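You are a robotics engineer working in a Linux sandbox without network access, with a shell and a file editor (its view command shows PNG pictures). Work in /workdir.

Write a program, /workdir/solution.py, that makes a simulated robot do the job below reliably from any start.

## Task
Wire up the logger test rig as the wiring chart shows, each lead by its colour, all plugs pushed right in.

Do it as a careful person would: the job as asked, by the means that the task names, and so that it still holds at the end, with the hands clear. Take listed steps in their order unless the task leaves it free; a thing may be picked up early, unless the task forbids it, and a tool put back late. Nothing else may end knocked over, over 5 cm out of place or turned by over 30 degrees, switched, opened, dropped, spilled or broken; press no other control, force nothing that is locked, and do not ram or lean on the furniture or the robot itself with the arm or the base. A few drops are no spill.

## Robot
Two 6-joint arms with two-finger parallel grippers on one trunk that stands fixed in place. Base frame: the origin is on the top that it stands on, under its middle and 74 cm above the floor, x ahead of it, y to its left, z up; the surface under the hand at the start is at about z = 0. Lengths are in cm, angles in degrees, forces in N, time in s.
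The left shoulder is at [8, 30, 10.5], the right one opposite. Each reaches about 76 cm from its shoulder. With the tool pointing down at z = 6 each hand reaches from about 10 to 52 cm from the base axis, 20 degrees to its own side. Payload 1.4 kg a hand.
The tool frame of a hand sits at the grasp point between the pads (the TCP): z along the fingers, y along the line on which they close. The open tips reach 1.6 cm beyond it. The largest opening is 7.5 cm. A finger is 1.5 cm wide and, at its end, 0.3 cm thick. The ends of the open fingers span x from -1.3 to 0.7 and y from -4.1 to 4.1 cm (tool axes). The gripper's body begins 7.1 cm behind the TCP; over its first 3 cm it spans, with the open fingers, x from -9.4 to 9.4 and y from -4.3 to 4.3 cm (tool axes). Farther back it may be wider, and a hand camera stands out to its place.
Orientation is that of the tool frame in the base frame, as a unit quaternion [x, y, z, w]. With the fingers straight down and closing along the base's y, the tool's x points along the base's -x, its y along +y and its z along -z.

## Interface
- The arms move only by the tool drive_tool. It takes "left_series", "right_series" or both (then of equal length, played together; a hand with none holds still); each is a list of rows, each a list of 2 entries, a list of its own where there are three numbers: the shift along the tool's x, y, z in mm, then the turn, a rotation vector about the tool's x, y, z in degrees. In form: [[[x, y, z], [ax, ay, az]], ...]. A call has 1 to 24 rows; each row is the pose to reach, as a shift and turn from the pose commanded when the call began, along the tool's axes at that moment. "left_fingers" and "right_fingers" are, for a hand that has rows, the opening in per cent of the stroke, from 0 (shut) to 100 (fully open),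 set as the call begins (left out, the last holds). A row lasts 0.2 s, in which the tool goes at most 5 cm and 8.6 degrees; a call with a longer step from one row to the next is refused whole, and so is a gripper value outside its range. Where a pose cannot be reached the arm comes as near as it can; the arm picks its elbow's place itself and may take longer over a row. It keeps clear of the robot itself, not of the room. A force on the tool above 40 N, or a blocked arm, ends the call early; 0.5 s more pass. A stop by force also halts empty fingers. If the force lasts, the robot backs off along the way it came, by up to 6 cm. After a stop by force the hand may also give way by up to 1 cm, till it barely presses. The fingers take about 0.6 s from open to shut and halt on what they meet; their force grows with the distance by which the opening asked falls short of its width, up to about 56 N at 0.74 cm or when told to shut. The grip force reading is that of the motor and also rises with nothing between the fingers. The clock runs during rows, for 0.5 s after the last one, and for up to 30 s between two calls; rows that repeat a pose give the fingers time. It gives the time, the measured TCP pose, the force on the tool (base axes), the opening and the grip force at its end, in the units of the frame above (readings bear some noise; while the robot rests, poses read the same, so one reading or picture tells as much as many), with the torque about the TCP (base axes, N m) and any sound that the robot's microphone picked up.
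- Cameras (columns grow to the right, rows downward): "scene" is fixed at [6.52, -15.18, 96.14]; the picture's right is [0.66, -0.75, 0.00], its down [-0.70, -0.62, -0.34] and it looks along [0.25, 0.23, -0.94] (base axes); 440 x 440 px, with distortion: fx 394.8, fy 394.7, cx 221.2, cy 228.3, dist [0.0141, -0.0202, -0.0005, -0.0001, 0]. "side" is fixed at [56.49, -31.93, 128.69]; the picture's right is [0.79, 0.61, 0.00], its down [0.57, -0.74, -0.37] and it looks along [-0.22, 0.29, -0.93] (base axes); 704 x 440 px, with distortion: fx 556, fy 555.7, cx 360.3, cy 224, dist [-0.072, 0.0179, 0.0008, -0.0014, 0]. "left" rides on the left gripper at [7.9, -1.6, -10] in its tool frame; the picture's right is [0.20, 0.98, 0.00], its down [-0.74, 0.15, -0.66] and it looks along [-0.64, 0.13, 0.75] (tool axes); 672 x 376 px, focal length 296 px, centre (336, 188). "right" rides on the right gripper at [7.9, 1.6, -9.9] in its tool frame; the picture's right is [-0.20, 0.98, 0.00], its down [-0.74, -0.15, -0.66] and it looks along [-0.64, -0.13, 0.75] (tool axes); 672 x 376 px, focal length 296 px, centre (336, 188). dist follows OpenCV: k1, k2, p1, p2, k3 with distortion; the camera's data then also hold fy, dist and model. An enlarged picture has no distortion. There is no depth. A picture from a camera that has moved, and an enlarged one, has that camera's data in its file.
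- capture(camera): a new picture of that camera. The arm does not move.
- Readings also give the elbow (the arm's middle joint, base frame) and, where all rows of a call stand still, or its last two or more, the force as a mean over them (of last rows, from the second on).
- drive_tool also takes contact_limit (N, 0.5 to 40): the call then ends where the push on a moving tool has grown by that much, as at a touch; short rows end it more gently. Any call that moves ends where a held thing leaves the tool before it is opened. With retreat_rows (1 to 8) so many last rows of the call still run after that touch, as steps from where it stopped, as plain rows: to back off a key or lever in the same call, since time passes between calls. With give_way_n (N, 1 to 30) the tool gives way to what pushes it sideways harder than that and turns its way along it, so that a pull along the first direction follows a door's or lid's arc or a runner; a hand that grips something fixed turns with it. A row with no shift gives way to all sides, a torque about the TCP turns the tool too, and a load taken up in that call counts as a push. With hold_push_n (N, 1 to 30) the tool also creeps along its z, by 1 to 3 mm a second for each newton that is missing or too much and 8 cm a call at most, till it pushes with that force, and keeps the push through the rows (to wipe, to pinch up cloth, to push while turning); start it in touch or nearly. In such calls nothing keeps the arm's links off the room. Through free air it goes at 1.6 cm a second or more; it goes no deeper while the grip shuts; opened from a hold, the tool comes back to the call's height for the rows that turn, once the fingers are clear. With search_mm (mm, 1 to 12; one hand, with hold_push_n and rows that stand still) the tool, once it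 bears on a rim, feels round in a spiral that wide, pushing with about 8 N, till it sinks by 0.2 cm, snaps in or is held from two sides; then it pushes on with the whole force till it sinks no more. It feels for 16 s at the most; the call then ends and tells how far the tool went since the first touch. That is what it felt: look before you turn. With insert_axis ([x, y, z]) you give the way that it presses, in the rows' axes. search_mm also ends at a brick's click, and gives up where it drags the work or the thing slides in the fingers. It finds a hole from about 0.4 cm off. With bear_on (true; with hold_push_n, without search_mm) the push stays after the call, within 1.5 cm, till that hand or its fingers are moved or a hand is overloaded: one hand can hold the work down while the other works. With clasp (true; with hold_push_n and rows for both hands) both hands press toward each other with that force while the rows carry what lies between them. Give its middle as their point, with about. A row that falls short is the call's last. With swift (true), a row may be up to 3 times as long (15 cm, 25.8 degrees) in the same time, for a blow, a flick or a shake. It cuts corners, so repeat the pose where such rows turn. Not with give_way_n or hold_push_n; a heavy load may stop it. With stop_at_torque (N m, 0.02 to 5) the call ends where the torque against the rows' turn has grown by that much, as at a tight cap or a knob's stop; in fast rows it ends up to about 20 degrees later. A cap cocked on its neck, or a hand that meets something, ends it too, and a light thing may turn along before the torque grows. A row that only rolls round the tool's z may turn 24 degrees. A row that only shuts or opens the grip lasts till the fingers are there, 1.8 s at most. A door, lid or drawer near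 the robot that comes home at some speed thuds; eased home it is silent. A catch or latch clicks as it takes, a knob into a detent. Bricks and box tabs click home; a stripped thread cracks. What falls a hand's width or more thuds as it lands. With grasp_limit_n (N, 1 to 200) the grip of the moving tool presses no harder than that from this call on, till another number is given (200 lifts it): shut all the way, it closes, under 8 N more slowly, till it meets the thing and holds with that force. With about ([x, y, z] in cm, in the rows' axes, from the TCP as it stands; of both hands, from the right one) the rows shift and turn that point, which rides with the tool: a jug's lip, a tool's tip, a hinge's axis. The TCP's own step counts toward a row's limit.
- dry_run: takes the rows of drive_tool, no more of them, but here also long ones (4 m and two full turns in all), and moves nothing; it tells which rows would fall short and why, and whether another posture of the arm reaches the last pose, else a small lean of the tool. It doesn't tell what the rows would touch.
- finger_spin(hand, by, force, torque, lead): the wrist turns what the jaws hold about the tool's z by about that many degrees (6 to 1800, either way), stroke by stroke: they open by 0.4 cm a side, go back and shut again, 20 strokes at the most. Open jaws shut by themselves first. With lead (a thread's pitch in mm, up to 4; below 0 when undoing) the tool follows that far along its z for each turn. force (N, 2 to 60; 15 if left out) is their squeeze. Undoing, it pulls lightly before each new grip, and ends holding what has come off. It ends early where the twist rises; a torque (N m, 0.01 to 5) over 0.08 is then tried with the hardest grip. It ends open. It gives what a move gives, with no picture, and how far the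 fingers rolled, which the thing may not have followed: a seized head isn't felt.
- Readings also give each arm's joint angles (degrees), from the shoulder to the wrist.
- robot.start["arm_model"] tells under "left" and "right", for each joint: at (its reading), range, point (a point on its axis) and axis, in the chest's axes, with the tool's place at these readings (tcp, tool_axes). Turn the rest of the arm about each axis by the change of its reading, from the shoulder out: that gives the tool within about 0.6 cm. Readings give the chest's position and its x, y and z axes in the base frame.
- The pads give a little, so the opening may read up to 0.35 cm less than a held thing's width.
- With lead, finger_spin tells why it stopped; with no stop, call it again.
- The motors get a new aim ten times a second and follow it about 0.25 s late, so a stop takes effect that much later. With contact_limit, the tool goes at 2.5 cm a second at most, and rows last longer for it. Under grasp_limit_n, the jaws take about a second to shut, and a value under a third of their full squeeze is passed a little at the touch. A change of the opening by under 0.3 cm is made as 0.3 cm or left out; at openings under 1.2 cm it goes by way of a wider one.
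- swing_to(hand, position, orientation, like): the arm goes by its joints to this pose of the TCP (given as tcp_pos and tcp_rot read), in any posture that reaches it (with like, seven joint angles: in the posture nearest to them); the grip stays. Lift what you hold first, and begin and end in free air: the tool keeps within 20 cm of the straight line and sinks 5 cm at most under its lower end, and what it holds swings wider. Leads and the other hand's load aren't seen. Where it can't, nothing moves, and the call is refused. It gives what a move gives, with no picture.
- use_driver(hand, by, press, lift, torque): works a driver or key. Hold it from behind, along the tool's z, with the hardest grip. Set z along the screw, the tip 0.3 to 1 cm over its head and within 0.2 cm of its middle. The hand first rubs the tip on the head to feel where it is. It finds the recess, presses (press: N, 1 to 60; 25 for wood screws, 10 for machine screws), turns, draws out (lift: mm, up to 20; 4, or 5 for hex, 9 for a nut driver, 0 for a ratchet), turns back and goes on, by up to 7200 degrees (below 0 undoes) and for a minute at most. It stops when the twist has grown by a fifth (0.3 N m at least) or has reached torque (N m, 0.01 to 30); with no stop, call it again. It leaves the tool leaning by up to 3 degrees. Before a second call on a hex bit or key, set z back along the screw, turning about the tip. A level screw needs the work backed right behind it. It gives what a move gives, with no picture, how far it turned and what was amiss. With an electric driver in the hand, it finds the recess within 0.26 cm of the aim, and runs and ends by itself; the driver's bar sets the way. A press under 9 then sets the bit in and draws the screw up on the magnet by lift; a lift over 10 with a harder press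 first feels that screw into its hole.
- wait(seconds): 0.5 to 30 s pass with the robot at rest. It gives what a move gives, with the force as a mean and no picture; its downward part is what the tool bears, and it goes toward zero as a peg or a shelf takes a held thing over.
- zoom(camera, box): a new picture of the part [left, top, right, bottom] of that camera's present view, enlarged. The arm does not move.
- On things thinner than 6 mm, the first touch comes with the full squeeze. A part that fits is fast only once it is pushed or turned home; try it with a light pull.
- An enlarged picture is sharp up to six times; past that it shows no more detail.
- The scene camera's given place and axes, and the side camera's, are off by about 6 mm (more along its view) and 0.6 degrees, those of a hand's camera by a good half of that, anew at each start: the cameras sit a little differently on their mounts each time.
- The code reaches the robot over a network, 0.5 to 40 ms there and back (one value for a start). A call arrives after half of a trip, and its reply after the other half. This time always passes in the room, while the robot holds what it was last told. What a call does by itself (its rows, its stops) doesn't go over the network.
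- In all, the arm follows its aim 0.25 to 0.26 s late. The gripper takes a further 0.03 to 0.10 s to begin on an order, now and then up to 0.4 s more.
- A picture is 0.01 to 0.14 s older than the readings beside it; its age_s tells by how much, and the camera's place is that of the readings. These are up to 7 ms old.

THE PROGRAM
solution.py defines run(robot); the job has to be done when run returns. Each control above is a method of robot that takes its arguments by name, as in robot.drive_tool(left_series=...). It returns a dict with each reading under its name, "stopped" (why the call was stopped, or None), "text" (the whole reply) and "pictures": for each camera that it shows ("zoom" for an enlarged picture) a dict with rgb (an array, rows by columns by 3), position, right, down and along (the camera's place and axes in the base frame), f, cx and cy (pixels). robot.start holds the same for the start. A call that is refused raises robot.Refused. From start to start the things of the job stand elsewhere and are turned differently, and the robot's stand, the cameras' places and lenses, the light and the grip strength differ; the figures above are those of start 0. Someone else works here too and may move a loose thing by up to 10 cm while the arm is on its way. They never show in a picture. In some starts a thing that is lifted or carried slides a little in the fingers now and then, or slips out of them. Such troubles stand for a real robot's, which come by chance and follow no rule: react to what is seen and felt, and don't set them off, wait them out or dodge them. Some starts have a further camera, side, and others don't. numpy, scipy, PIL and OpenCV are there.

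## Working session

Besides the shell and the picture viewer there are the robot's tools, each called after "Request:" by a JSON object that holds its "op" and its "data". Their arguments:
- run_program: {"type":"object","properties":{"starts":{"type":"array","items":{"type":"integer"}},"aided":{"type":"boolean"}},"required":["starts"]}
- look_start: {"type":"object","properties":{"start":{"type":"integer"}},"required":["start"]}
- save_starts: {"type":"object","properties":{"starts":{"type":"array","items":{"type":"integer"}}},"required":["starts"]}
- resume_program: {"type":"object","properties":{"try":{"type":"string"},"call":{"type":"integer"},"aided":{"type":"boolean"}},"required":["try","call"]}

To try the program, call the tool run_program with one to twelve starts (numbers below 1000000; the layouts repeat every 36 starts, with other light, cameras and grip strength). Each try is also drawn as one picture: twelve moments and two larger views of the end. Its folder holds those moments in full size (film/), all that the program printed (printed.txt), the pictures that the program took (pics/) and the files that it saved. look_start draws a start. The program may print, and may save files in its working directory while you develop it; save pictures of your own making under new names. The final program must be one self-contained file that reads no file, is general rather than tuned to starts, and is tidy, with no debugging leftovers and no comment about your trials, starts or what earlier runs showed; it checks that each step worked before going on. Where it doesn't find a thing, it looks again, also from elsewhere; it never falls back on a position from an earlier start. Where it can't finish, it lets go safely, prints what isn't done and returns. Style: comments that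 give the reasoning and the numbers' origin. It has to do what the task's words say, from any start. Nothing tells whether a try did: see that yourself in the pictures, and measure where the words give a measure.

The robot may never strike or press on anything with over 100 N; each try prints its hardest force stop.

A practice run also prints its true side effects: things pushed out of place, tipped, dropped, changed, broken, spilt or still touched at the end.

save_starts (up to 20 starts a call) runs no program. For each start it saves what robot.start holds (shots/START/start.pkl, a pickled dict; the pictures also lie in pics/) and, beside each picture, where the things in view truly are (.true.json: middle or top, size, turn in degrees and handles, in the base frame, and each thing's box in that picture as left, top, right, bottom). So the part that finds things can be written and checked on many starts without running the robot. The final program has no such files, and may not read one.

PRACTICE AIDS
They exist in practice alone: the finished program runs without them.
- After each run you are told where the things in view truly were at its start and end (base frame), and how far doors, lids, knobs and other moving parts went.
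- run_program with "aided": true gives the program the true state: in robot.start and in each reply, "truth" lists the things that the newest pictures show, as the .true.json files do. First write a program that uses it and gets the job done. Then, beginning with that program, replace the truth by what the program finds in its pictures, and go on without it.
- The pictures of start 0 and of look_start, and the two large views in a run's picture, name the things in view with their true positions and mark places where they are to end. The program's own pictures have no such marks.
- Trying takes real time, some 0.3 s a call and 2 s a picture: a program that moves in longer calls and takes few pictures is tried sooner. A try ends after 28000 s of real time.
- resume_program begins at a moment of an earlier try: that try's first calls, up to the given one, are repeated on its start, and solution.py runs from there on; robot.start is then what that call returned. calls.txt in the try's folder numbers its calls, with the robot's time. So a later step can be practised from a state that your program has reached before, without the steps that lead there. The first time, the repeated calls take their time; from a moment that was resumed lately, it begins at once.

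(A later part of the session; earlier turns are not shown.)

```bash
cd /workdir/dev && cat p5_grip.py
```

```text
# ---------------------------------------------------------------------------------------------
# Ways to hold a plug
# ---------------------------------------------------------------------------------------------

OPENING = 2.6       # leaves 0.6 beside the plug, and as much beside a neighbour that lies 3 cm off
HELD_WIDTH = 1.22   # what the fingers read with a plug's body between them
PERCH = 1.5         # this far above a grip, the fingertips are just over the plug's top


def grip_pose(plug, tilt=35, back=1.75, turn=0, roll=0):
    """The tool's pose with the fingertips' low corner `back` behind the front of the plug's body.

    At a tilt of 35 degrees the fingers' front edges stand nearly upright, so they stay clear of the
    rig when the plug is home. The corner goes 0.5 below the plug's axis, 0.1 above the bench.
    """
    pitch = -np.degrees(np.arcsin(plug[2, 0]))
    frame = pose(apply(plug, [-back, 0, 0]),
                 rot([0, 0, heading(plug)]) @ rot([0, pitch, 0]) @ rot([0, 0, turn]) @ rot([roll, 0, 0]))
    corner = apply(frame, [0, 0, BODY_FLAT * abs(np.sin(np.radians(roll))) - 0.5])
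    axes = frame[:3, :3] @ tool_axes(0, tilt)
    return pose(corner - axes @ [FINGER_REAR, 0, FINGER[0, 0]], axes)


def above_bench(tool):
    """The same pose, raised if need be till the fingertips' low corner is 0.1 above the bench."""
    corners = apply(tool, [[x, y, FINGER[0, 0]] for x in (FINGER[0, 1], FINGER_REAR) for y in (-BODY_FLAT, BODY_FLAT)])
    return shifted(tool, [0, 0, max(0.1 - corners[:, 2].min(), 0)])


def tool_for(held, plug, roll=0):
    """The tool's pose that lays a held plug along a pose's x axis; the hand is rolled by `roll`."""
    across = held[1, :3]
    return plug @ pose(rotation=rot([roll - np.degrees(np.arctan2(across[2], across[1])), 0, 0])) @ inv(held)


@functools.cache
def hand_points(opening):
    """Points on the fingers, on the gripper's body and on the camera, in the tool's frame."""
    depth, front, thickness = FINGER[::-1].T
    points = [[x, side * (opening / 2 + y), z] for z in np.linspace(depth[0], depth[-1], 20)
              for x in np.linspace(np.interp(z, depth, front), FINGER_REAR, 7)
              for y in (0, np.interp(z, depth, thickness)) for side in (1, -1)]
    points += itertools.product(np.linspace(-9.4, FINGER_REAR, 7), (-4.3, 0, 4.3), (-7.1, -10))
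    points += itertools.product((6.5, 9.4), (-3.5, 3.5), (-9, -11))
    return np.array(points)


def clearance(tools, opening, filled=()):
    """Least distance of the hand, in any of these poses, to the rig, the plugs in it and the bench.

    The fingertips are meant to come down to the bench, and do not count there.
    """
    local = hand_points(opening)
    points = np.vstack([apply(tool, local) for tool in tools])
    outside = np.maximum(RIG_BOX[0] - points, points - RIG_BOX[1])
    outside[:, 2] = points[:, 2] - RIG_BOX[1, 2]
    least = min(outside.max(axis=1).min(), points[np.tile(local[:, 2] < -1, len(tools)), 2].min() - 0.5)
    for socket in filled:
        offsets = points - mouth(socket)
        offsets[:, 0] -= np.clip(offsets[:, 0], -BODY_LENGTH - CONE_LENGTH + BODY_FLAT, 0)
        least = min(least, np.linalg.norm(offsets, axis=1).min() - BODY_FLAT)
    return least


def socket_roll(arm, held, socket):
    """The least roll of the hand about the pin with which the arm reaches a socket; else None."""
    rolls = (roll for roll in (0, -12, 12, -24, 24)
             if all(arm.reaches(tool_for(held, in_socket(socket, depth), roll)) for depth in (2.5, -2)))
    return next(rolls, None)


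def serves(arm, socket):
    """Whether an arm reaches a socket with a plug in the usual grip."""
    return socket_roll(arm, inv(grip_pose(pose())), socket) is not None


class Grip(collections.namedtuple('Grip', 'kind cost tilt back turn roll opening')):
    def on(self, plug):
        return above_bench(grip_pose(plug, self.tilt, self.back, self.turn, self.roll))


def grips(kind, cost, tilts, backs, turns, rolls):
    """All mixes of these values; each comes with its drawback, in cm of pushing a cable aside.

    A turned hand has to open wider. Between close neighbours it opens less, and has to aim better.
    """
    turns, rolls = ({side * angle: drawback for angle, drawback in angles.items() for side in (1, -1)}
                    for angles in (turns, rolls))
    mixes = itertools.product(*(choices.items() for choices in (tilts, backs, turns, rolls, {OPENING: 0, 2.05: 0.15})))
    return [Grip(kind, cost + sum(drawbacks), tilt, back, turn, roll, opening + 2 * abs(np.sin(np.radians(turn))))
            for (tilt, back, turn, roll, opening), drawbacks in (zip(*mix) for mix in mixes)]


# With the first kind a plug can go straight into its socket. The others only serve to move it to a
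# better place: by its body from other sides, or by its cable where it lies under other things.
GRIPS = (grips('plugging', 0, {35: 0, 42: 0.1}, {1.8: 0, 2.1: 0.1}, {0: 0, 15: 0.25}, {0: 0, 8: 0.1, 16: 0.3})
         + grips('body', 1.5, {20: 0, 35: 0, 0: 0.1}, {1.2: 0, 2.2: 0}, {0: 0, 20: 0.1, 180: 0.2}, {0: 0, 14: 0.1, 28: 0.3})
         + grips('cable', 1.6, {20: 0, 35: 0, 0: 0.1}, {4.8: 0, 6: 0.2}, {0: 0, 22: 0.1, 45: 0.3, 180: 0.2}, {0: 0, 14: 0.1}))


class Clutter:
    """The leads round a loose plug, and how much they are in the hand's way.

    They are stiff, and cling to the fingers, so one that is brushed may be dragged down onto the plug.
    """

    def __init__(self, views, plug, colour, filled):
        points, colours = cable_points(views, plug)
        back, aside, up = (apply(inv(pose(plug[:3, 3], rot([0, 0, heading(plug)]))), points) * [-1, 1, 1]).T
        own = (colours == colour) & (back > 0) & (np.abs(aside) < 0.2 + 0.2 * back) & (up < 1.2)
        # Close to the rig the views tell nothing, but there the leads run straight out of their plugs.
        stubs = [mouth(socket) - [back, 0, 0] for socket in filled for back in np.arange(3.4, 5, 0.1)]
        self.points = np.vstack([points[~own], *stubs, np.full((4, 3), 99.0)])
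        self.weights = np.interp(self.points[:, 2], [0.5, 2, 4], [4, 2, 1])     # low down nothing gives way
        self.tree, self.filled = KDTree(self.points), filled

    def intrusion(self, tool, opening):
        """How deep the leads reach into the fingers and the gap between them; three stray points do not count."""
        x, y, z = apply(inv(tool), self.points).T
        depth, front, thickness = FINGER[::-1].T
        inside = np.min([opening / 2 + np.interp(z, depth, thickness) - np.abs(y),
                         x - np.interp(z, depth, front), FINGER_REAR - x, depth[-1] - z], axis=0)
        return max(np.partition((inside + CABLE_RADIUS) * self.weights, -4)[-4], 0)

    def nearness(self, points):
        """By how much the nearest lead comes within 1.2 cm of some points."""
        return max(1.2 - self.tree.query(points, [4])[0].min(), 0)

    def way_out(self, arm, tool, opening, leading, backs=(0,)):
        """The two ends of the straight way up from a pose that brushes least; None if there is none.

        `leading` are the points, in the tool's frame, that must not catch a lead. The way may begin
        some cm back. It rises 7.5 cm, which takes the fingertips over all leads.
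        """
        ahead = np.cross(tool[:3, 1], [0, 0, 1])
        across, options = np.cross([0, 0, 1], ahead), []
        for back, lean, aside in itertools.product(backs, (0.6, 0, 1.1), (0, 0.45, -0.45)):
            way = [shifted(tool, (aside * across - lean * ahead + [0, 0, 1]) * up - back * ahead) for up in np.linspace(0, 7.5, 11)]
            cost = (0.5 * max(self.intrusion(T, opening) for T in way[:8:2]) + 0.05 * (back + abs(lean - 0.6) + abs(aside))
                    + 2 * self.nearness(np.vstack([apply(T, leading) for T in way[1:]])))
            options.append((cost, way))
        for cost, way in sorted(options, key=lambda option: option[0]):
            if clearance(way, opening, self.filled) > 0.1 and arm.reaches(way[0]) and arm.reaches(way[-1]):
                note('way', float(cost), way[0][:3, 3] - tool[:3, 3], (way[-1][:3, 3] - way[0][:3, 3]) / 7.5)
                return way[0], way[-1]
        return None


# ---------------------------------------------------------------------------------------------
# Which plug next
# ---------------------------------------------------------------------------------------------

# How a lead runs back from a socket, as (x, share of the way toward its other end): in an arch, or
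# in a tight loop if its plugs have changed sides. Both were traced in pictures.
ARCH = np.array([(0, 0), (-5.5, 0.01), (-8, 0.09), (-11, 0.26), (-14, 0.4), (-15.3, 0.5)])
LOOP = np.array([(0, 0), (-5, 0.02), (-6.5, 0.16), (-8, 0.38), (-9, 0.56), (-11, 0.62), (-12.5, 0.5)])

Site = collections.namedtuple('Site', 'colour x y yaw')         # a loose plug
Leg = collections.namedtuple('Leg', 'socket end looped')        # half a lead; its other end is at y = end


@functools.lru_cache(100000)
def hindrance(site, leg):
    """How much a leg is in the way of the fingers, which take up 3.3 cm to either side at its height."""
    shape, y = LOOP if leg.looped else ARCH, SOCKETS[leg.socket]
    corners = shape[:, 0] + 1j * (y + shape[:, 1] * (leg.end - y))
    line = np.interp(np.linspace(0, len(shape) - 1, 40), np.arange(len(shape)), corners)
    fingers = site.x + 1j * site.y - np.exp(1j * np.radians(site.yaw)) * np.array([0, 1.5, 3, 4.5])
    return max(3.3 - np.abs(fingers[:, None] - line).min(), 0) ** 2 / 2


def outcomes(sites, legs):
    """Each plug that could go in next, as (trouble to expect, its site, its socket, the sites and legs after it)."""
    filled = {leg.socket for leg in legs}
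    for site in sites:
        partners = [other for other in sites if other.colour == site.colour and other != site]
        for socket in set(CHART[site.colour]) - filled:
            y, other_y = SOCKETS[socket], SOCKETS[OTHER_END[socket]]
            cost, left = sum(hindrance(site, leg) for leg in legs), sites - {site, *partners}
            if partners:
                # The other plug stays and turns outward till the two are 17 cm apart; then it is dragged.
                # It should not be pushed or passed over, and few leads should hang half wired at a time.
                _, x, end, _ = partners[0]
                side = np.sign(end - site.y)
                spread = side * (end - y)
                cost += 0.3 * max(spread - 17, 0) + max(2.5 - spread, 0) + 0.4 * sum(OTHER_END[s] not in filled for s in filled)
                end, yaw = y + side * np.clip(spread, -17, 17), side * np.clip(4 * (spread - 4) - 3 * (site.x + 4), 0, 70)
                yield cost, site, socket, (left | {Site(site.colour, x + 1, end, yaw)}, legs | {Leg(socket, end, False)})
            else:
                looped = (site.y - other_y) * (y - other_y) < 0
                others = {leg for leg in legs if leg.socket != OTHER_END[socket]}
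                wired = {Leg(socket, other_y, looped), Leg(OTHER_END[socket], y, looped)}
                yield cost + 1.5 * looped, site, socket, (left, frozenset(others | wired))


def next_move(sites, legs):
    """For each lead the best plug and socket to go on with: [(site, socket)], the best lead first.

    Leads that are in cover loose plugs, so the order matters. A beam search plays the rest through.
    """
    def outlook(item):
        (sites, legs), cost = item
        return cost + sum(hindrance(site, leg) for site in sites for leg in legs)

    totals = []
    for cost, site, socket, state in outcomes(frozenset(sites), frozenset(legs)):
        beam = {state: cost}
        for _ in range(len(sites) - 1):
            grown = {}
            for state, paid in beam.items():
                for cost, _, _, after in outcomes(*state):
                    grown[after] = min(paid + cost, grown.get(after, np.inf))
            beam = dict(sorted(grown.items(), key=outlook)[:12])
        totals.append((min(beam.values()), site, socket))
    return [(site, socket) for _, site, socket in sorted(totals)]
```

```bash
cd /workdir/dev && cat p6_job.py
```

```text
# ---------------------------------------------------------------------------------------------
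# The job
# ---------------------------------------------------------------------------------------------

SAFE_Z = 12.5       # with the tool this high, the fingers and a held plug pass over the rig
CARRY_Z = 7.5       # a plug carried this high passes over those in the sockets, and over their leads
NEAREST_X = -3.5    # no nearer to the rig with an upright hand, or its toe meets the chart behind
WIDE_OPEN = 7.5     # clears the hand camera's view


class Job:
    def __init__(self, robot):
        self.robot = robot
        self.mishaps = (Trouble, robot.Refused)
        self.filled = set()     # sockets with a plug in them
        self.home = set()       # those whose plug was seen to be right in
        self.arms = [Arm(robot, name, self.filled) for name in HANDS]
        self.arm = None         # the one at work; the other waits at the side
        self.held = None        # pose of the held plug in the tool's frame
        self.trail = []         # the tool's poses since it gripped a loose plug
        self.places = {}        # colour: its loose plugs, as last seen
        self.doubted = []       # things that looked like plugs from afar only
        self.tried = []         # where plugs lay when a hand went for them

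    # -- getting about

    def use(self, arm):
        if self.arm is not arm:
            self.park()
            self.arm = arm
        return arm

    def park(self):
        if self.arm:
            self.travel(self.arm.base @ pose([27, 36 * self.arm.side, 17], tool_axes(0, 10)))
        self.arm = None

    def travel(self, target, opening=None):
        """Takes the empty hand to a pose by way of a safe height."""
        tool = self.arm.tool
        ends = [shifted(T, [0, 0, SAFE_Z - T[2, 3]]) for T in (tool, target) if T[2, 3] < SAFE_Z]
        self.arm.move(*ends, target, opening=opening)

    def nearer_arms(self, y):
        return sorted(self.arms, key=lambda arm: -arm.side * (y - arm.base[1, 3]))

    def look_at(self, point, width, back=2.5, aside=0, height=SAFE_Z, arms=None):
        """A whole picture and one `width` cm wide of a point, with the hand `back` behind and `aside` of it.

        Gives None if no arm gets there.
        """
        position = [min(point[0] - back, NEAREST_X), point[1] + aside, height]
        # The camera looks past the fingertips at the bench under them; it sees farther ahead by leaning.
        tilt = int(np.clip(1.6 * (point[0] - position[0]), 4, 30))
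        for arm in arms or self.nearer_arms(point[1]):
            target = arm.leaning(position, tilt=tilt)
            if target is not None:
                self.use(arm)
                self.travel(target, WIDE_OPEN)
                return arm.look(), arm.zoom(np.array(point), width)
        return None

    # -- looking round

    def find_rig(self, arm, other):
        """Looks along the rig's front from high up, from several places if need be."""
        arm.errors[Arm.BASE] = other.errors[Arm.BASE]
        arm.move(shifted(arm.tool, [-4, 0, 3]))
        middle = 3 * bool(other.calibration.sightings)
        for x, y, z in ((-16, 7, 20), (-18, 0, 18), (-20, 14, 18), (-13, 3, 21), (-24, 7, 18)):
            target = arm.leaning([x, middle + y * arm.side, z], tilt=25)
            if target is not None:
                arm.swing(target)
                view = arm.look()
                if arm.calibration.sightings:
                    return view
        raise Trouble('the rig was not found')

    def survey(self):
        """Each arm learns its errors from views of the rig, and sees the leads on its half meanwhile."""
        sightings = {colour: [] for colour in CHART}
        for arm, other in (self.arms, self.arms[::-1]):
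            views = [self.find_rig(self.use(arm), other)]
            # Near and far, turned and upright: that tells the joints' offsets from the camera's.
            for x, y, z, yaw, tilt in ((-10, 10, 8, -20, 35), (-9, 16, 8, 25, 35), (-14, 8, 16, 0, 4),
                                       (-24, 8, 16, 0, 8), (-24, 28, 16, 0, 8), (-14, 28, 16, 0, 4)):
                target = arm.leaning([x, 3 + y * arm.side, z], yaw * arm.side, tilt)
                if target is not None:
                    arm.move(target)
                    views.append(arm.look(1.5))
            for view in views:
                view.T = arm.camera_of(view)
            arm.wood = np.median([wood for wood in map(wood_colour, views) if wood is not None], axis=0)
            for view in views[-4:]:
                for score, colour, plug in spot_plugs(view, list(CHART)):
                    sightings[colour].append((score + 0.5 * surroundings(view, plug), plug))
        self.places = {colour: [plug for _, plug in distinct(seen)[:2]] for colour, seen in sightings.items()}
        note('places', {c: [np.round(p[:2, 3]).tolist() for p in v] for c, v in self.places.items()})

    def find(self, colour):
        """A lead's loose plugs: looks where they should be, from several sides, then all over the bench."""
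        wanted = len(set(CHART[colour]) - self.filled)
        hints = [middle_of(plug) for plug in self.places[colour]]
        hints += [[-6, SOCKETS[socket], BODY_FLAT] for socket in CHART[colour] if socket in self.filled or not hints]
        last = np.mean(hints, axis=0)
        others = sorted(itertools.product((1, -9, -19), (-26, -10, 6, 22, 38), [BODY_FLAT]),
                        key=lambda place: np.linalg.norm(place - last))
        sightings = []
        for count, (place, aside) in enumerate([(last, aside) for aside in (0, 9, -9)] + [(at, 0) for at in others]):
            for view in self.look_at(place, 32, 4, aside, 15) or ():
                sightings += [(merit - 0.15 * times_at(plug, self.doubted), plug) for merit, plug in lying_plugs(view, colour)]
            note('find', colour, [(round(float(m), 2), np.round(p[:2, 3], 1).tolist()) for m, p in distinct(sightings)[:4]])
            # The longer the search, the more it pays to take a close look at something half hidden.
            found = [plug for merit, plug in distinct(sightings)[:wanted] if merit > max(1.15 - 0.07 * count, 0.7)]
            # A plug that hides will come out when the other end of its lead is lifted.
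            if len(found) == wanted or (found and count >= 2):
                return found
        raise Trouble('no loose plug was seen')

    def study(self, colour, guess):
        """Looks at a loose plug from two sides, and from more till there is a free way to it.

        Gives its pose, the whole pictures and the enlarged ones.
        """
        middle, side, pairs = middle_of(guess), self.arm.side, []
        for back, aside in ((2.5, 0), (2.5, 9 * side), (2.5, -9 * side), (12, 0), (10, 9 * side)):
            pairs += filter(None, [self.look_at(middle, 20, back, aside, arms=[self.arm])])
            if len(pairs) > 1 and max(room_in(view, guess)(middle + [0, 0, 1]) for _, view in pairs) > 1.2:
                break
        plug, edges = locate([view for _, view in pairs], colour, guess)
        cable = max((cable_share(view, colour, plug) for _, view in pairs), default=0)
        note('study', colour, middle_of(plug), heading(plug), float(plug[2, 0]), edges, cable, view=[v for _, v in pairs], plug=plug)
        if edges < 0.5 or cable < 0.4:
            self.doubted.append(guess)
            raise Trouble('the plug was not where it had been seen')
        return plug, *zip(*pairs)

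    # -- picking up and putting down

    def plan(self, plug, socket, views):
        """How to fetch a plug: the arm, the grip, and the way out (per cm of height).

        The way is the line of sight that passes farthest from other leads. Where a hand has gone
        for this plug before, it comes another way, or first moves the plug.
        """
        before = times_at(plug, self.tried)
        self.tried.append(plug)
        rooms = [(room_in(view, plug), view.T[:3, 3]) for view in views]
        arms = self.nearer_arms((plug[1, 3] + SOCKETS[socket]) / 2)
        kinds = [PLUGGING_GRIPS, PLUGGING_GRIPS[::-1], BODY_GRIPS, CABLE_GRIPS]
        for grip in itertools.chain(*kinds[before % 4:], *kinds[:before % 4]):
            tool = above_bench(grip_pose(plug, *grip))
            perch = shifted(tool, [0, 0, PERCH])
            if clearance([tool, perch], OPENING, self.filled) < 0.2:
                continue
            tips = apply(perch, [[x, 0, FINGER[0, 0]] for x in (FINGER[0, 1], 0, FINGER_REAR)])
            ways = [(camera - tips[1]) / (camera - tips[1])[2] for _, camera in sorted(rooms, key=lambda r: -r[0](tips).min())]
            ways = [way for way in ways + [np.array([0, 0, 1])]
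                    if clearance([shifted(perch, way * k) for k in range(8)], 0, self.filled) > 0.2]
            for way, arm in itertools.product(ways, arms):
                if arm.reaches(tool) and arm.reaches(shifted(perch, way * 7.5)) and (
                        grip not in PLUGGING_GRIPS or serves(arm, socket)):
                    note('plan', arm.name, grip, way, np.array([r[0](tips).min() for r in rooms]), before)
                    return arm, grip, way
        raise Trouble('the plug lies where no hand gets at it')

    def take_hold(self, colour, plug, grip, way, views):
        """Closes the fingers on a loose plug.

        They come in shut and open only just above it, so that no lead that runs overhead gets between them.
        """
        arm, tool = self.arm, above_bench(grip_pose(plug, *grip))
        narrowest = 0.9 + 1.2 * abs(tool[:3, 1] @ plug[:3, 0])
        left, right = np.minimum(np.maximum(free_sides(views, tool) - 0.6, narrowest), OPENING / 2)
        tool = tool @ pose([0, (left - right) / 2, 0])
        perch = shifted(tool, [0, 0, PERCH])
        self.travel(shifted(perch, way * 7.5), opening=0)
        arm.move(perch, step=1.0)
        arm.fingers(left + right)
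        # On their way the fingers may have brushed its lead and shifted it.
        view = arm.zoom(middle_of(plug), 7)
        seen, edges = fit_plug([view], plug, [0.1, 0.3, 0.05, 20, 1, 4], 0.25)
        note('perch', edges, colour_share(view, colour, plug), difference(seen, plug), np.array([left, right]), view=view, plug=seen)
        if edges > 0.65:
            tool, plug = tool @ pose([0, tool[:3, 1] @ (middle_of(seen) - middle_of(plug)), 0]), seen
        elif colour_share(view, colour, plug) < 0.2:
            raise Trouble('the plug has moved')
        arm.settle(shifted(tool, [0, 0, PERCH]), 0.2)
        arm.move(tool, step=0.5)
        arm.settle(tool, 0.2)
        arm.fingers(0)
        note('closed', arm.opening, difference(arm.tool, tool)[:3])
        if arm.opening < 0.12:
            raise Trouble('the fingers closed on nothing')
        # Closing has pushed the plug to the middle and turned it in line with the pads.
        along = plug[:3, 0] - arm.tool[:3, 1] * (arm.tool[:3, 1] @ plug[:3, 0])
        turn = np.degrees(np.cross(plug[:3, 0], along / np.linalg.norm(along)))
        self.held = inv(arm.tool) @ pose(middle_of(plug), rot(turn) @ plug[:3, :3]) @ pose([BODY_LENGTH / 2, 0, 0])
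        self.held[1, 3] = 0
        self.trail = [tool]

    def haul(self, *ends):
        """Moves the held plug 3 cm at a time, and stops if its lead or another has caught.

        The arm gives about 1 cm to 1.5 N, so it lags long before it would pull a plug out.
        """
        for T in route(self.arm.tool, ends, 3, 15):
            self.arm.move(T, step=1.5)
            lag = np.linalg.norm(difference(self.arm.tool, T)[:3])
            if lag > 0.45:
                note('lag', float(lag), T[:3, 3])
            if lag > 0.9:
                raise Trouble('a lead has caught')
            self.trail.append(T)

    def backed_off(self):
        """The pose that draws the held plug's pin from under whatever crosses it, if there is room for that."""
        tool = self.arm.tool
        backed = shifted(tool, -2 * (tool @ self.held)[:3, 0] * [1, 1, 0] + [0, 0, 0.6])
        fits = clearance([backed], HELD_WIDTH, self.filled) > 0.2 and self.arm.reaches(backed)
        return backed if fits else shifted(tool, [0, 0, 0.6])

    def let_go(self):
        self.trail = []
        self.arm.fingers(OPENING - 0.3)
        self.arm.move(self.arm.tool @ pose([0, 0, -5]), step=1.0)

    def move_aside(self, plug, grip, socket, views):
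        """Draws the held plug along under the other leads to a free place, turning it toward the rig."""
        rooms = [room_in(view, plug) for view in views]
        takers = [arm for arm in self.arms if serves(arm, socket)]

        def merit(place):
            goal = lying(place, 0)
            room = np.mean([room(apply(goal, [[-3, 0, 0], [-1.5, 0, 0], [0, 0, 0]])).min() for room in rooms])
            return (min(room, 2) - crowding(*place, self.filled) - 0.1 * abs(apart(goal, plug) - 5)
                    - 0.03 * abs(place[1] - SOCKETS[socket]) + 3 * any(arm.reaches(grip_pose(goal)) for arm in takers))

        places = sorted(itertools.product((-8, -10, -12), plug[1, 3] + np.arange(-15, 16, 1.5)), key=merit, reverse=True)
        start = self.backed_off()
        for kept, place in itertools.product((0, 0.4, 0.7, 1), places[:20]):
            goal = lying(place, kept * heading(plug))
            end = shifted(above_bench(grip_pose(goal, *grip)), [0, 0, 0.6])
            way = route(start, [end], 1.5, 10)
            if all(map(self.arm.reaches, way[::-3])) and clearance(way, HELD_WIDTH, self.filled) > 0:
                note('aside', np.array(place), kept)
                self.haul(start, end, shifted(end, [0, 0, -0.55]))
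                self.let_go()
                return goal
        raise Trouble('there is no better place for the plug')

    def check_grip(self):
        """Measures how the plug sits between the fingers, in which it may slide and tip."""
        arm = self.arm
        if abs(arm.opening - HELD_WIDTH) > 0.15:
            raise Trouble('the plug has slipped')
        view = arm.zoom(middle_of(arm.tool @ self.held), 6)
        tool = view.T @ inv(arm.camera_on_tool)
        ahead, up = tool @ self.held[:, 0], np.cross(tool[:3, 1], (tool @ self.held)[:3, 0])
        guesses = [pose(middle_of(tool @ self.held) + ahead[:3] * slid + up * sunk, rot(tool[:3, 1] * tipped) @ (tool @ self.held)[:3, :3])
                   @ pose([BODY_LENGTH / 2, 0, 0])
                   for tipped, slid, sunk in itertools.product((0, 10, -10, 22, -22), (0, 0.5, -0.5), (0, 0.25, -0.25))]
        plug, edges = best_fit([view], guesses, [0.3, 0.1, 0.2, 20, 5, 1.5])
        note('grip', edges, difference(plug, tool @ self.held), view=view, plug=plug)
        if edges < 0.55:
            raise Trouble('the plug is not seen clearly in the fingers')
        self.held = inv(tool) @ plug

    # -- plugging in

    def tip(self, socket):
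        """Where the held plug's pin ends, counted from the middle of a socket's mouth."""
        return apply(self.arm.tool @ self.held, [PIN_LENGTH, 0, 0]) - mouth(socket)

    def lead_pin(self, socket, roll, rows):
        """Leads the pin's tip through rows of (depth, left, up, push)."""
        poses = [tool_for(self.held, shifted(in_socket(socket, depth), [0, left, up]), roll) for depth, left, up, _ in rows]
        self.arm.follow(poses, [row[3] for row in rows], mouth(socket))
        return self.tip(socket)

    def carry(self, socket, way):
        """Lifts the held plug out the way the hand came, and brings it before a socket. Gives the hand's roll."""
        arm, start = self.arm, self.backed_off()
        self.haul(start, shifted(start, way * max(CARRY_Z - (start @ self.held)[2, 3], 0)))
        self.check_grip()
        roll = socket_roll(arm, self.held, socket)
        if roll is None:
            raise Trouble('the plug sits askew in the fingers')
        note('room', clearance([tool_for(self.held, in_socket(socket), roll)], HELD_WIDTH), roll)
        target, ends = tool_for(self.held, in_socket(socket, -1.6), roll), []
        for T in (arm.tool, target):        # both ends of the trip along the rig keep 1.5 cm from it
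            points = apply(T, hand_points(HELD_WIDTH))
            front = max(points[points[:, 2] < T[2, 3] + 4, 0].max(), (T @ self.held)[0, 3] + PIN_LENGTH)
            ends.append(shifted(T, [min(-1.5 - front, 0), 0, CARRY_Z - (T @ self.held)[2, 3]]))
        self.haul(*ends, target)
        return roll

    def enter(self, socket, roll):
        """Gets the pin into the hole, which takes it from 0.2 cm off at most.

        Straight at it first, then feeling round in a spiral, then about points round the aim.
        """
        arm = self.arm
        straight = [(-0.3, 0, 0, 0), (-0.1, 0, 0, 1), (0.1, 0, 0, 2)]
        spiral = [(min(0.15 * k - 0.3, 0.15), 0.025 * k * np.cos(k), 0.025 * k * np.sin(k), min(0.5 * k, 1.5))
                  for k in range(22)]
        aims = [(0, 0)] * 3 + [(0, 0.25), (0, -0.25), (0.25, 0), (-0.25, 0)]
        for count, aim in enumerate(aims):
            arm.look(0.6)
            self.check_grip()
            arm.settle(tool_for(self.held, shifted(in_socket(socket, -0.55), [0, *aim]), roll))
            rows = np.array((spiral if count > 1 else straight) + [(0.3, 0, 0, 3)] * 2) + [0, *aim, 0]
            depth, left, up = self.lead_pin(socket, roll, rows)
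            note('tap', socket, np.array([depth, left, up]))
            # On the rim the tip stays at -0.1; in the hole it runs freely to 0.3, and 7 N take it to 0.8.
            if 0.08 < depth < 0.7:
                depth, *aside = self.lead_pin(socket, roll, [(0.5, left, up, 5), (0.7, left, up, 7), (0.7, left, up, 7)])
                note('in', depth, np.array(aside))
                if depth > 0.5 and np.hypot(aside[0] - left, aside[1] - up) < 0.3:
                    return
            self.lead_pin(socket, roll, [(0, left, up, 0), (-0.4, left, up, -1), (-0.8, 0, 0, -1), (-1.2, 0, 0, 0)])
        raise Trouble(f'the pin did not find {socket}')

    def push_home(self, socket, roll):
        """Pushes harder step by step till the plug snaps in, which takes about 14 N, and eases off."""
        left, up = np.clip(self.tip(socket)[1:], -0.15, 0.15)
        with contextlib.suppress(Trouble):      # a plug that goes no farther reads as a blocked arm
            for push in (10, 13, 15, 17, 19, 22):
                depth = min(self.tip(socket)[0] + 0.3, SEATED)
                tip = self.lead_pin(socket, roll, [(depth, left, up, push - 1), (depth, left, up, push)])
                note('push', push, tip, self.arm.heard)
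                if 'snap' in self.arm.heard:
                    break
            depth = min(self.tip(socket)[0], SEATED)
            self.lead_pin(socket, roll, [(depth, left, up, push * share) for share in (0.7, 0.4, 0.1, 0)])
        self.let_go()

    def inspect(self, socket):
        """Looks down on a socket, and notes whether its plug is in it and right in. Gives the plug's depth."""
        guesses = [in_socket(socket, SEATED - out) for out in (0, 0.35, 0.7, 1.05)]
        fits = [(0, 0)]
        for aside in (0, 7, -7):
            for view in (self.look_at(middle_of(guesses[0]), 9, 2, aside) or ())[1:]:
                plug, edges = best_fit([view], guesses, [0.25, 0.04, 0.04, 20, 1.5, 1.5])
                share = colour_share(view, COLOUR_OF[socket], plug)
                note('inspect', socket, float(plug[0, 3] + PIN_LENGTH), edges, share, view=view, plug=plug)
                fits.append((edges * (share > 0.4), plug[0, 3] + PIN_LENGTH))
            if max(fits)[0] > 0.7:
                break
        edges, depth = max(fits)
        self.filled.discard(socket)
        self.home.discard(socket)
        if edges > 0.55:
            self.filled.add(socket)
            if depth > SEATED - 0.2:        # short of its snap, a plug stands out by 0.4 or more
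                self.home.add(socket)
        return depth

    def push_again(self, socket, depth):
        """Grips a plug that stands out of its socket well back, and pushes it home."""
        self.held = inv(grip_pose(pose(), 38, 2.1))
        for arm in self.nearer_arms(SOCKETS[socket]):
            roll = socket_roll(arm, self.held, socket)
            if roll is not None:
                tool = tool_for(self.held, in_socket(socket, depth), roll)
                self.use(arm)
                self.travel(tool @ pose([0, 0, -3]), OPENING - 0.3)
                arm.move(tool, step=1.0)
                arm.settle(tool)
                arm.fingers(0)
                return self.push_home(socket, roll)
        raise Trouble(f'no arm reaches {socket}')

    # -- the whole

    def place_plug(self, colour):
        """Takes one of a lead's loose plugs to its socket, or, if it lies badly, to a better place."""
        sockets = [socket for socket in CHART[colour] if socket not in self.filled]
        plugs = self.places[colour] = self.find(colour)
        if len(plugs) == 2:
            _, guess, socket = best_opening(plugs, sockets, self.filled)
        else:
            guess, socket = plugs[0], min(sockets, key=lambda socket: abs(SOCKETS[socket] - plugs[0][1, 3]))
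        arms = self.nearer_arms(guess[1, 3])
        self.use(next((arm for arm in arms if arm.reaches(grip_pose(guess)) and serves(arm, socket)), arms[0]))
        plug, wholes, views = self.study(colour, guess)
        arm, grip, way = self.plan(plug, socket, views)
        self.use(arm)
        self.take_hold(colour, plug, grip, way, views)
        others = [other for other in plugs if other is not guess]
        # Any other width means that the plug is pinched askew, or together with a cable.
        if grip not in PLUGGING_GRIPS or abs(arm.opening - HELD_WIDTH) > 0.1:
            self.places[colour] = others + [self.move_aside(plug, grip, socket, wholes)]
            return
        roll = self.carry(socket, way)
        self.enter(socket, roll)
        self.places[colour], self.trail = others, []
        self.filled.add(socket)
        self.push_home(socket, roll)

    def advance(self, colour):
        """Does the next thing that a lead needs."""
        for socket in set(CHART[colour]) & self.filled - self.home:
            depth = self.inspect(socket)
            if socket in self.filled - self.home:
                return self.push_again(socket, depth)
        if not set(CHART[colour]) <= self.home:
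            self.place_plug(colour)

    def attempt(self, step, subject):
        """Does a step. If it fails, a held plug goes back the way it came, and the hand comes up empty."""
        try:
            step(subject)
        except self.mishaps as trouble:
            note('TROUBLE', subject, trouble)
            with contextlib.suppress(*self.mishaps):
                if self.trail and self.arm.opening > 0.12:
                    self.arm.move(*self.trail[::-1], step=1.5)
            with contextlib.suppress(*self.mishaps):
                if self.arm and (self.trail or self.arm.tool[2, 3] < SAFE_Z - 1):
                    self.let_go()

    def run(self):
        self.survey()
        order = best_order(self.places)
        note('order', order)
        for _ in range(3):
            for colour in order:
                for _ in range(8):
                    self.attempt(self.advance, colour)
            # Work on later leads may have pulled at earlier ones, so every socket is checked again.
            for socket in SOCKETS:
                self.attempt(self.inspect, socket)
            note('round', len(self.home))
            if len(self.home) == len(SOCKETS):
                break


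def run(robot):
    job = Job(robot)
    try:
        job.run()
    except job.mishaps as trouble:
        print(f'Stopped: {trouble}.')
    with contextlib.suppress(*job.mishaps):
        job.park()
    missing = [f'the {COLOUR_OF[socket]} plug in {socket}' for socket in SOCKETS if socket not in job.home]
    print('Not done: ' + ', '.join(missing) + '.' if missing else 'All 14 plugs are right in.')
```

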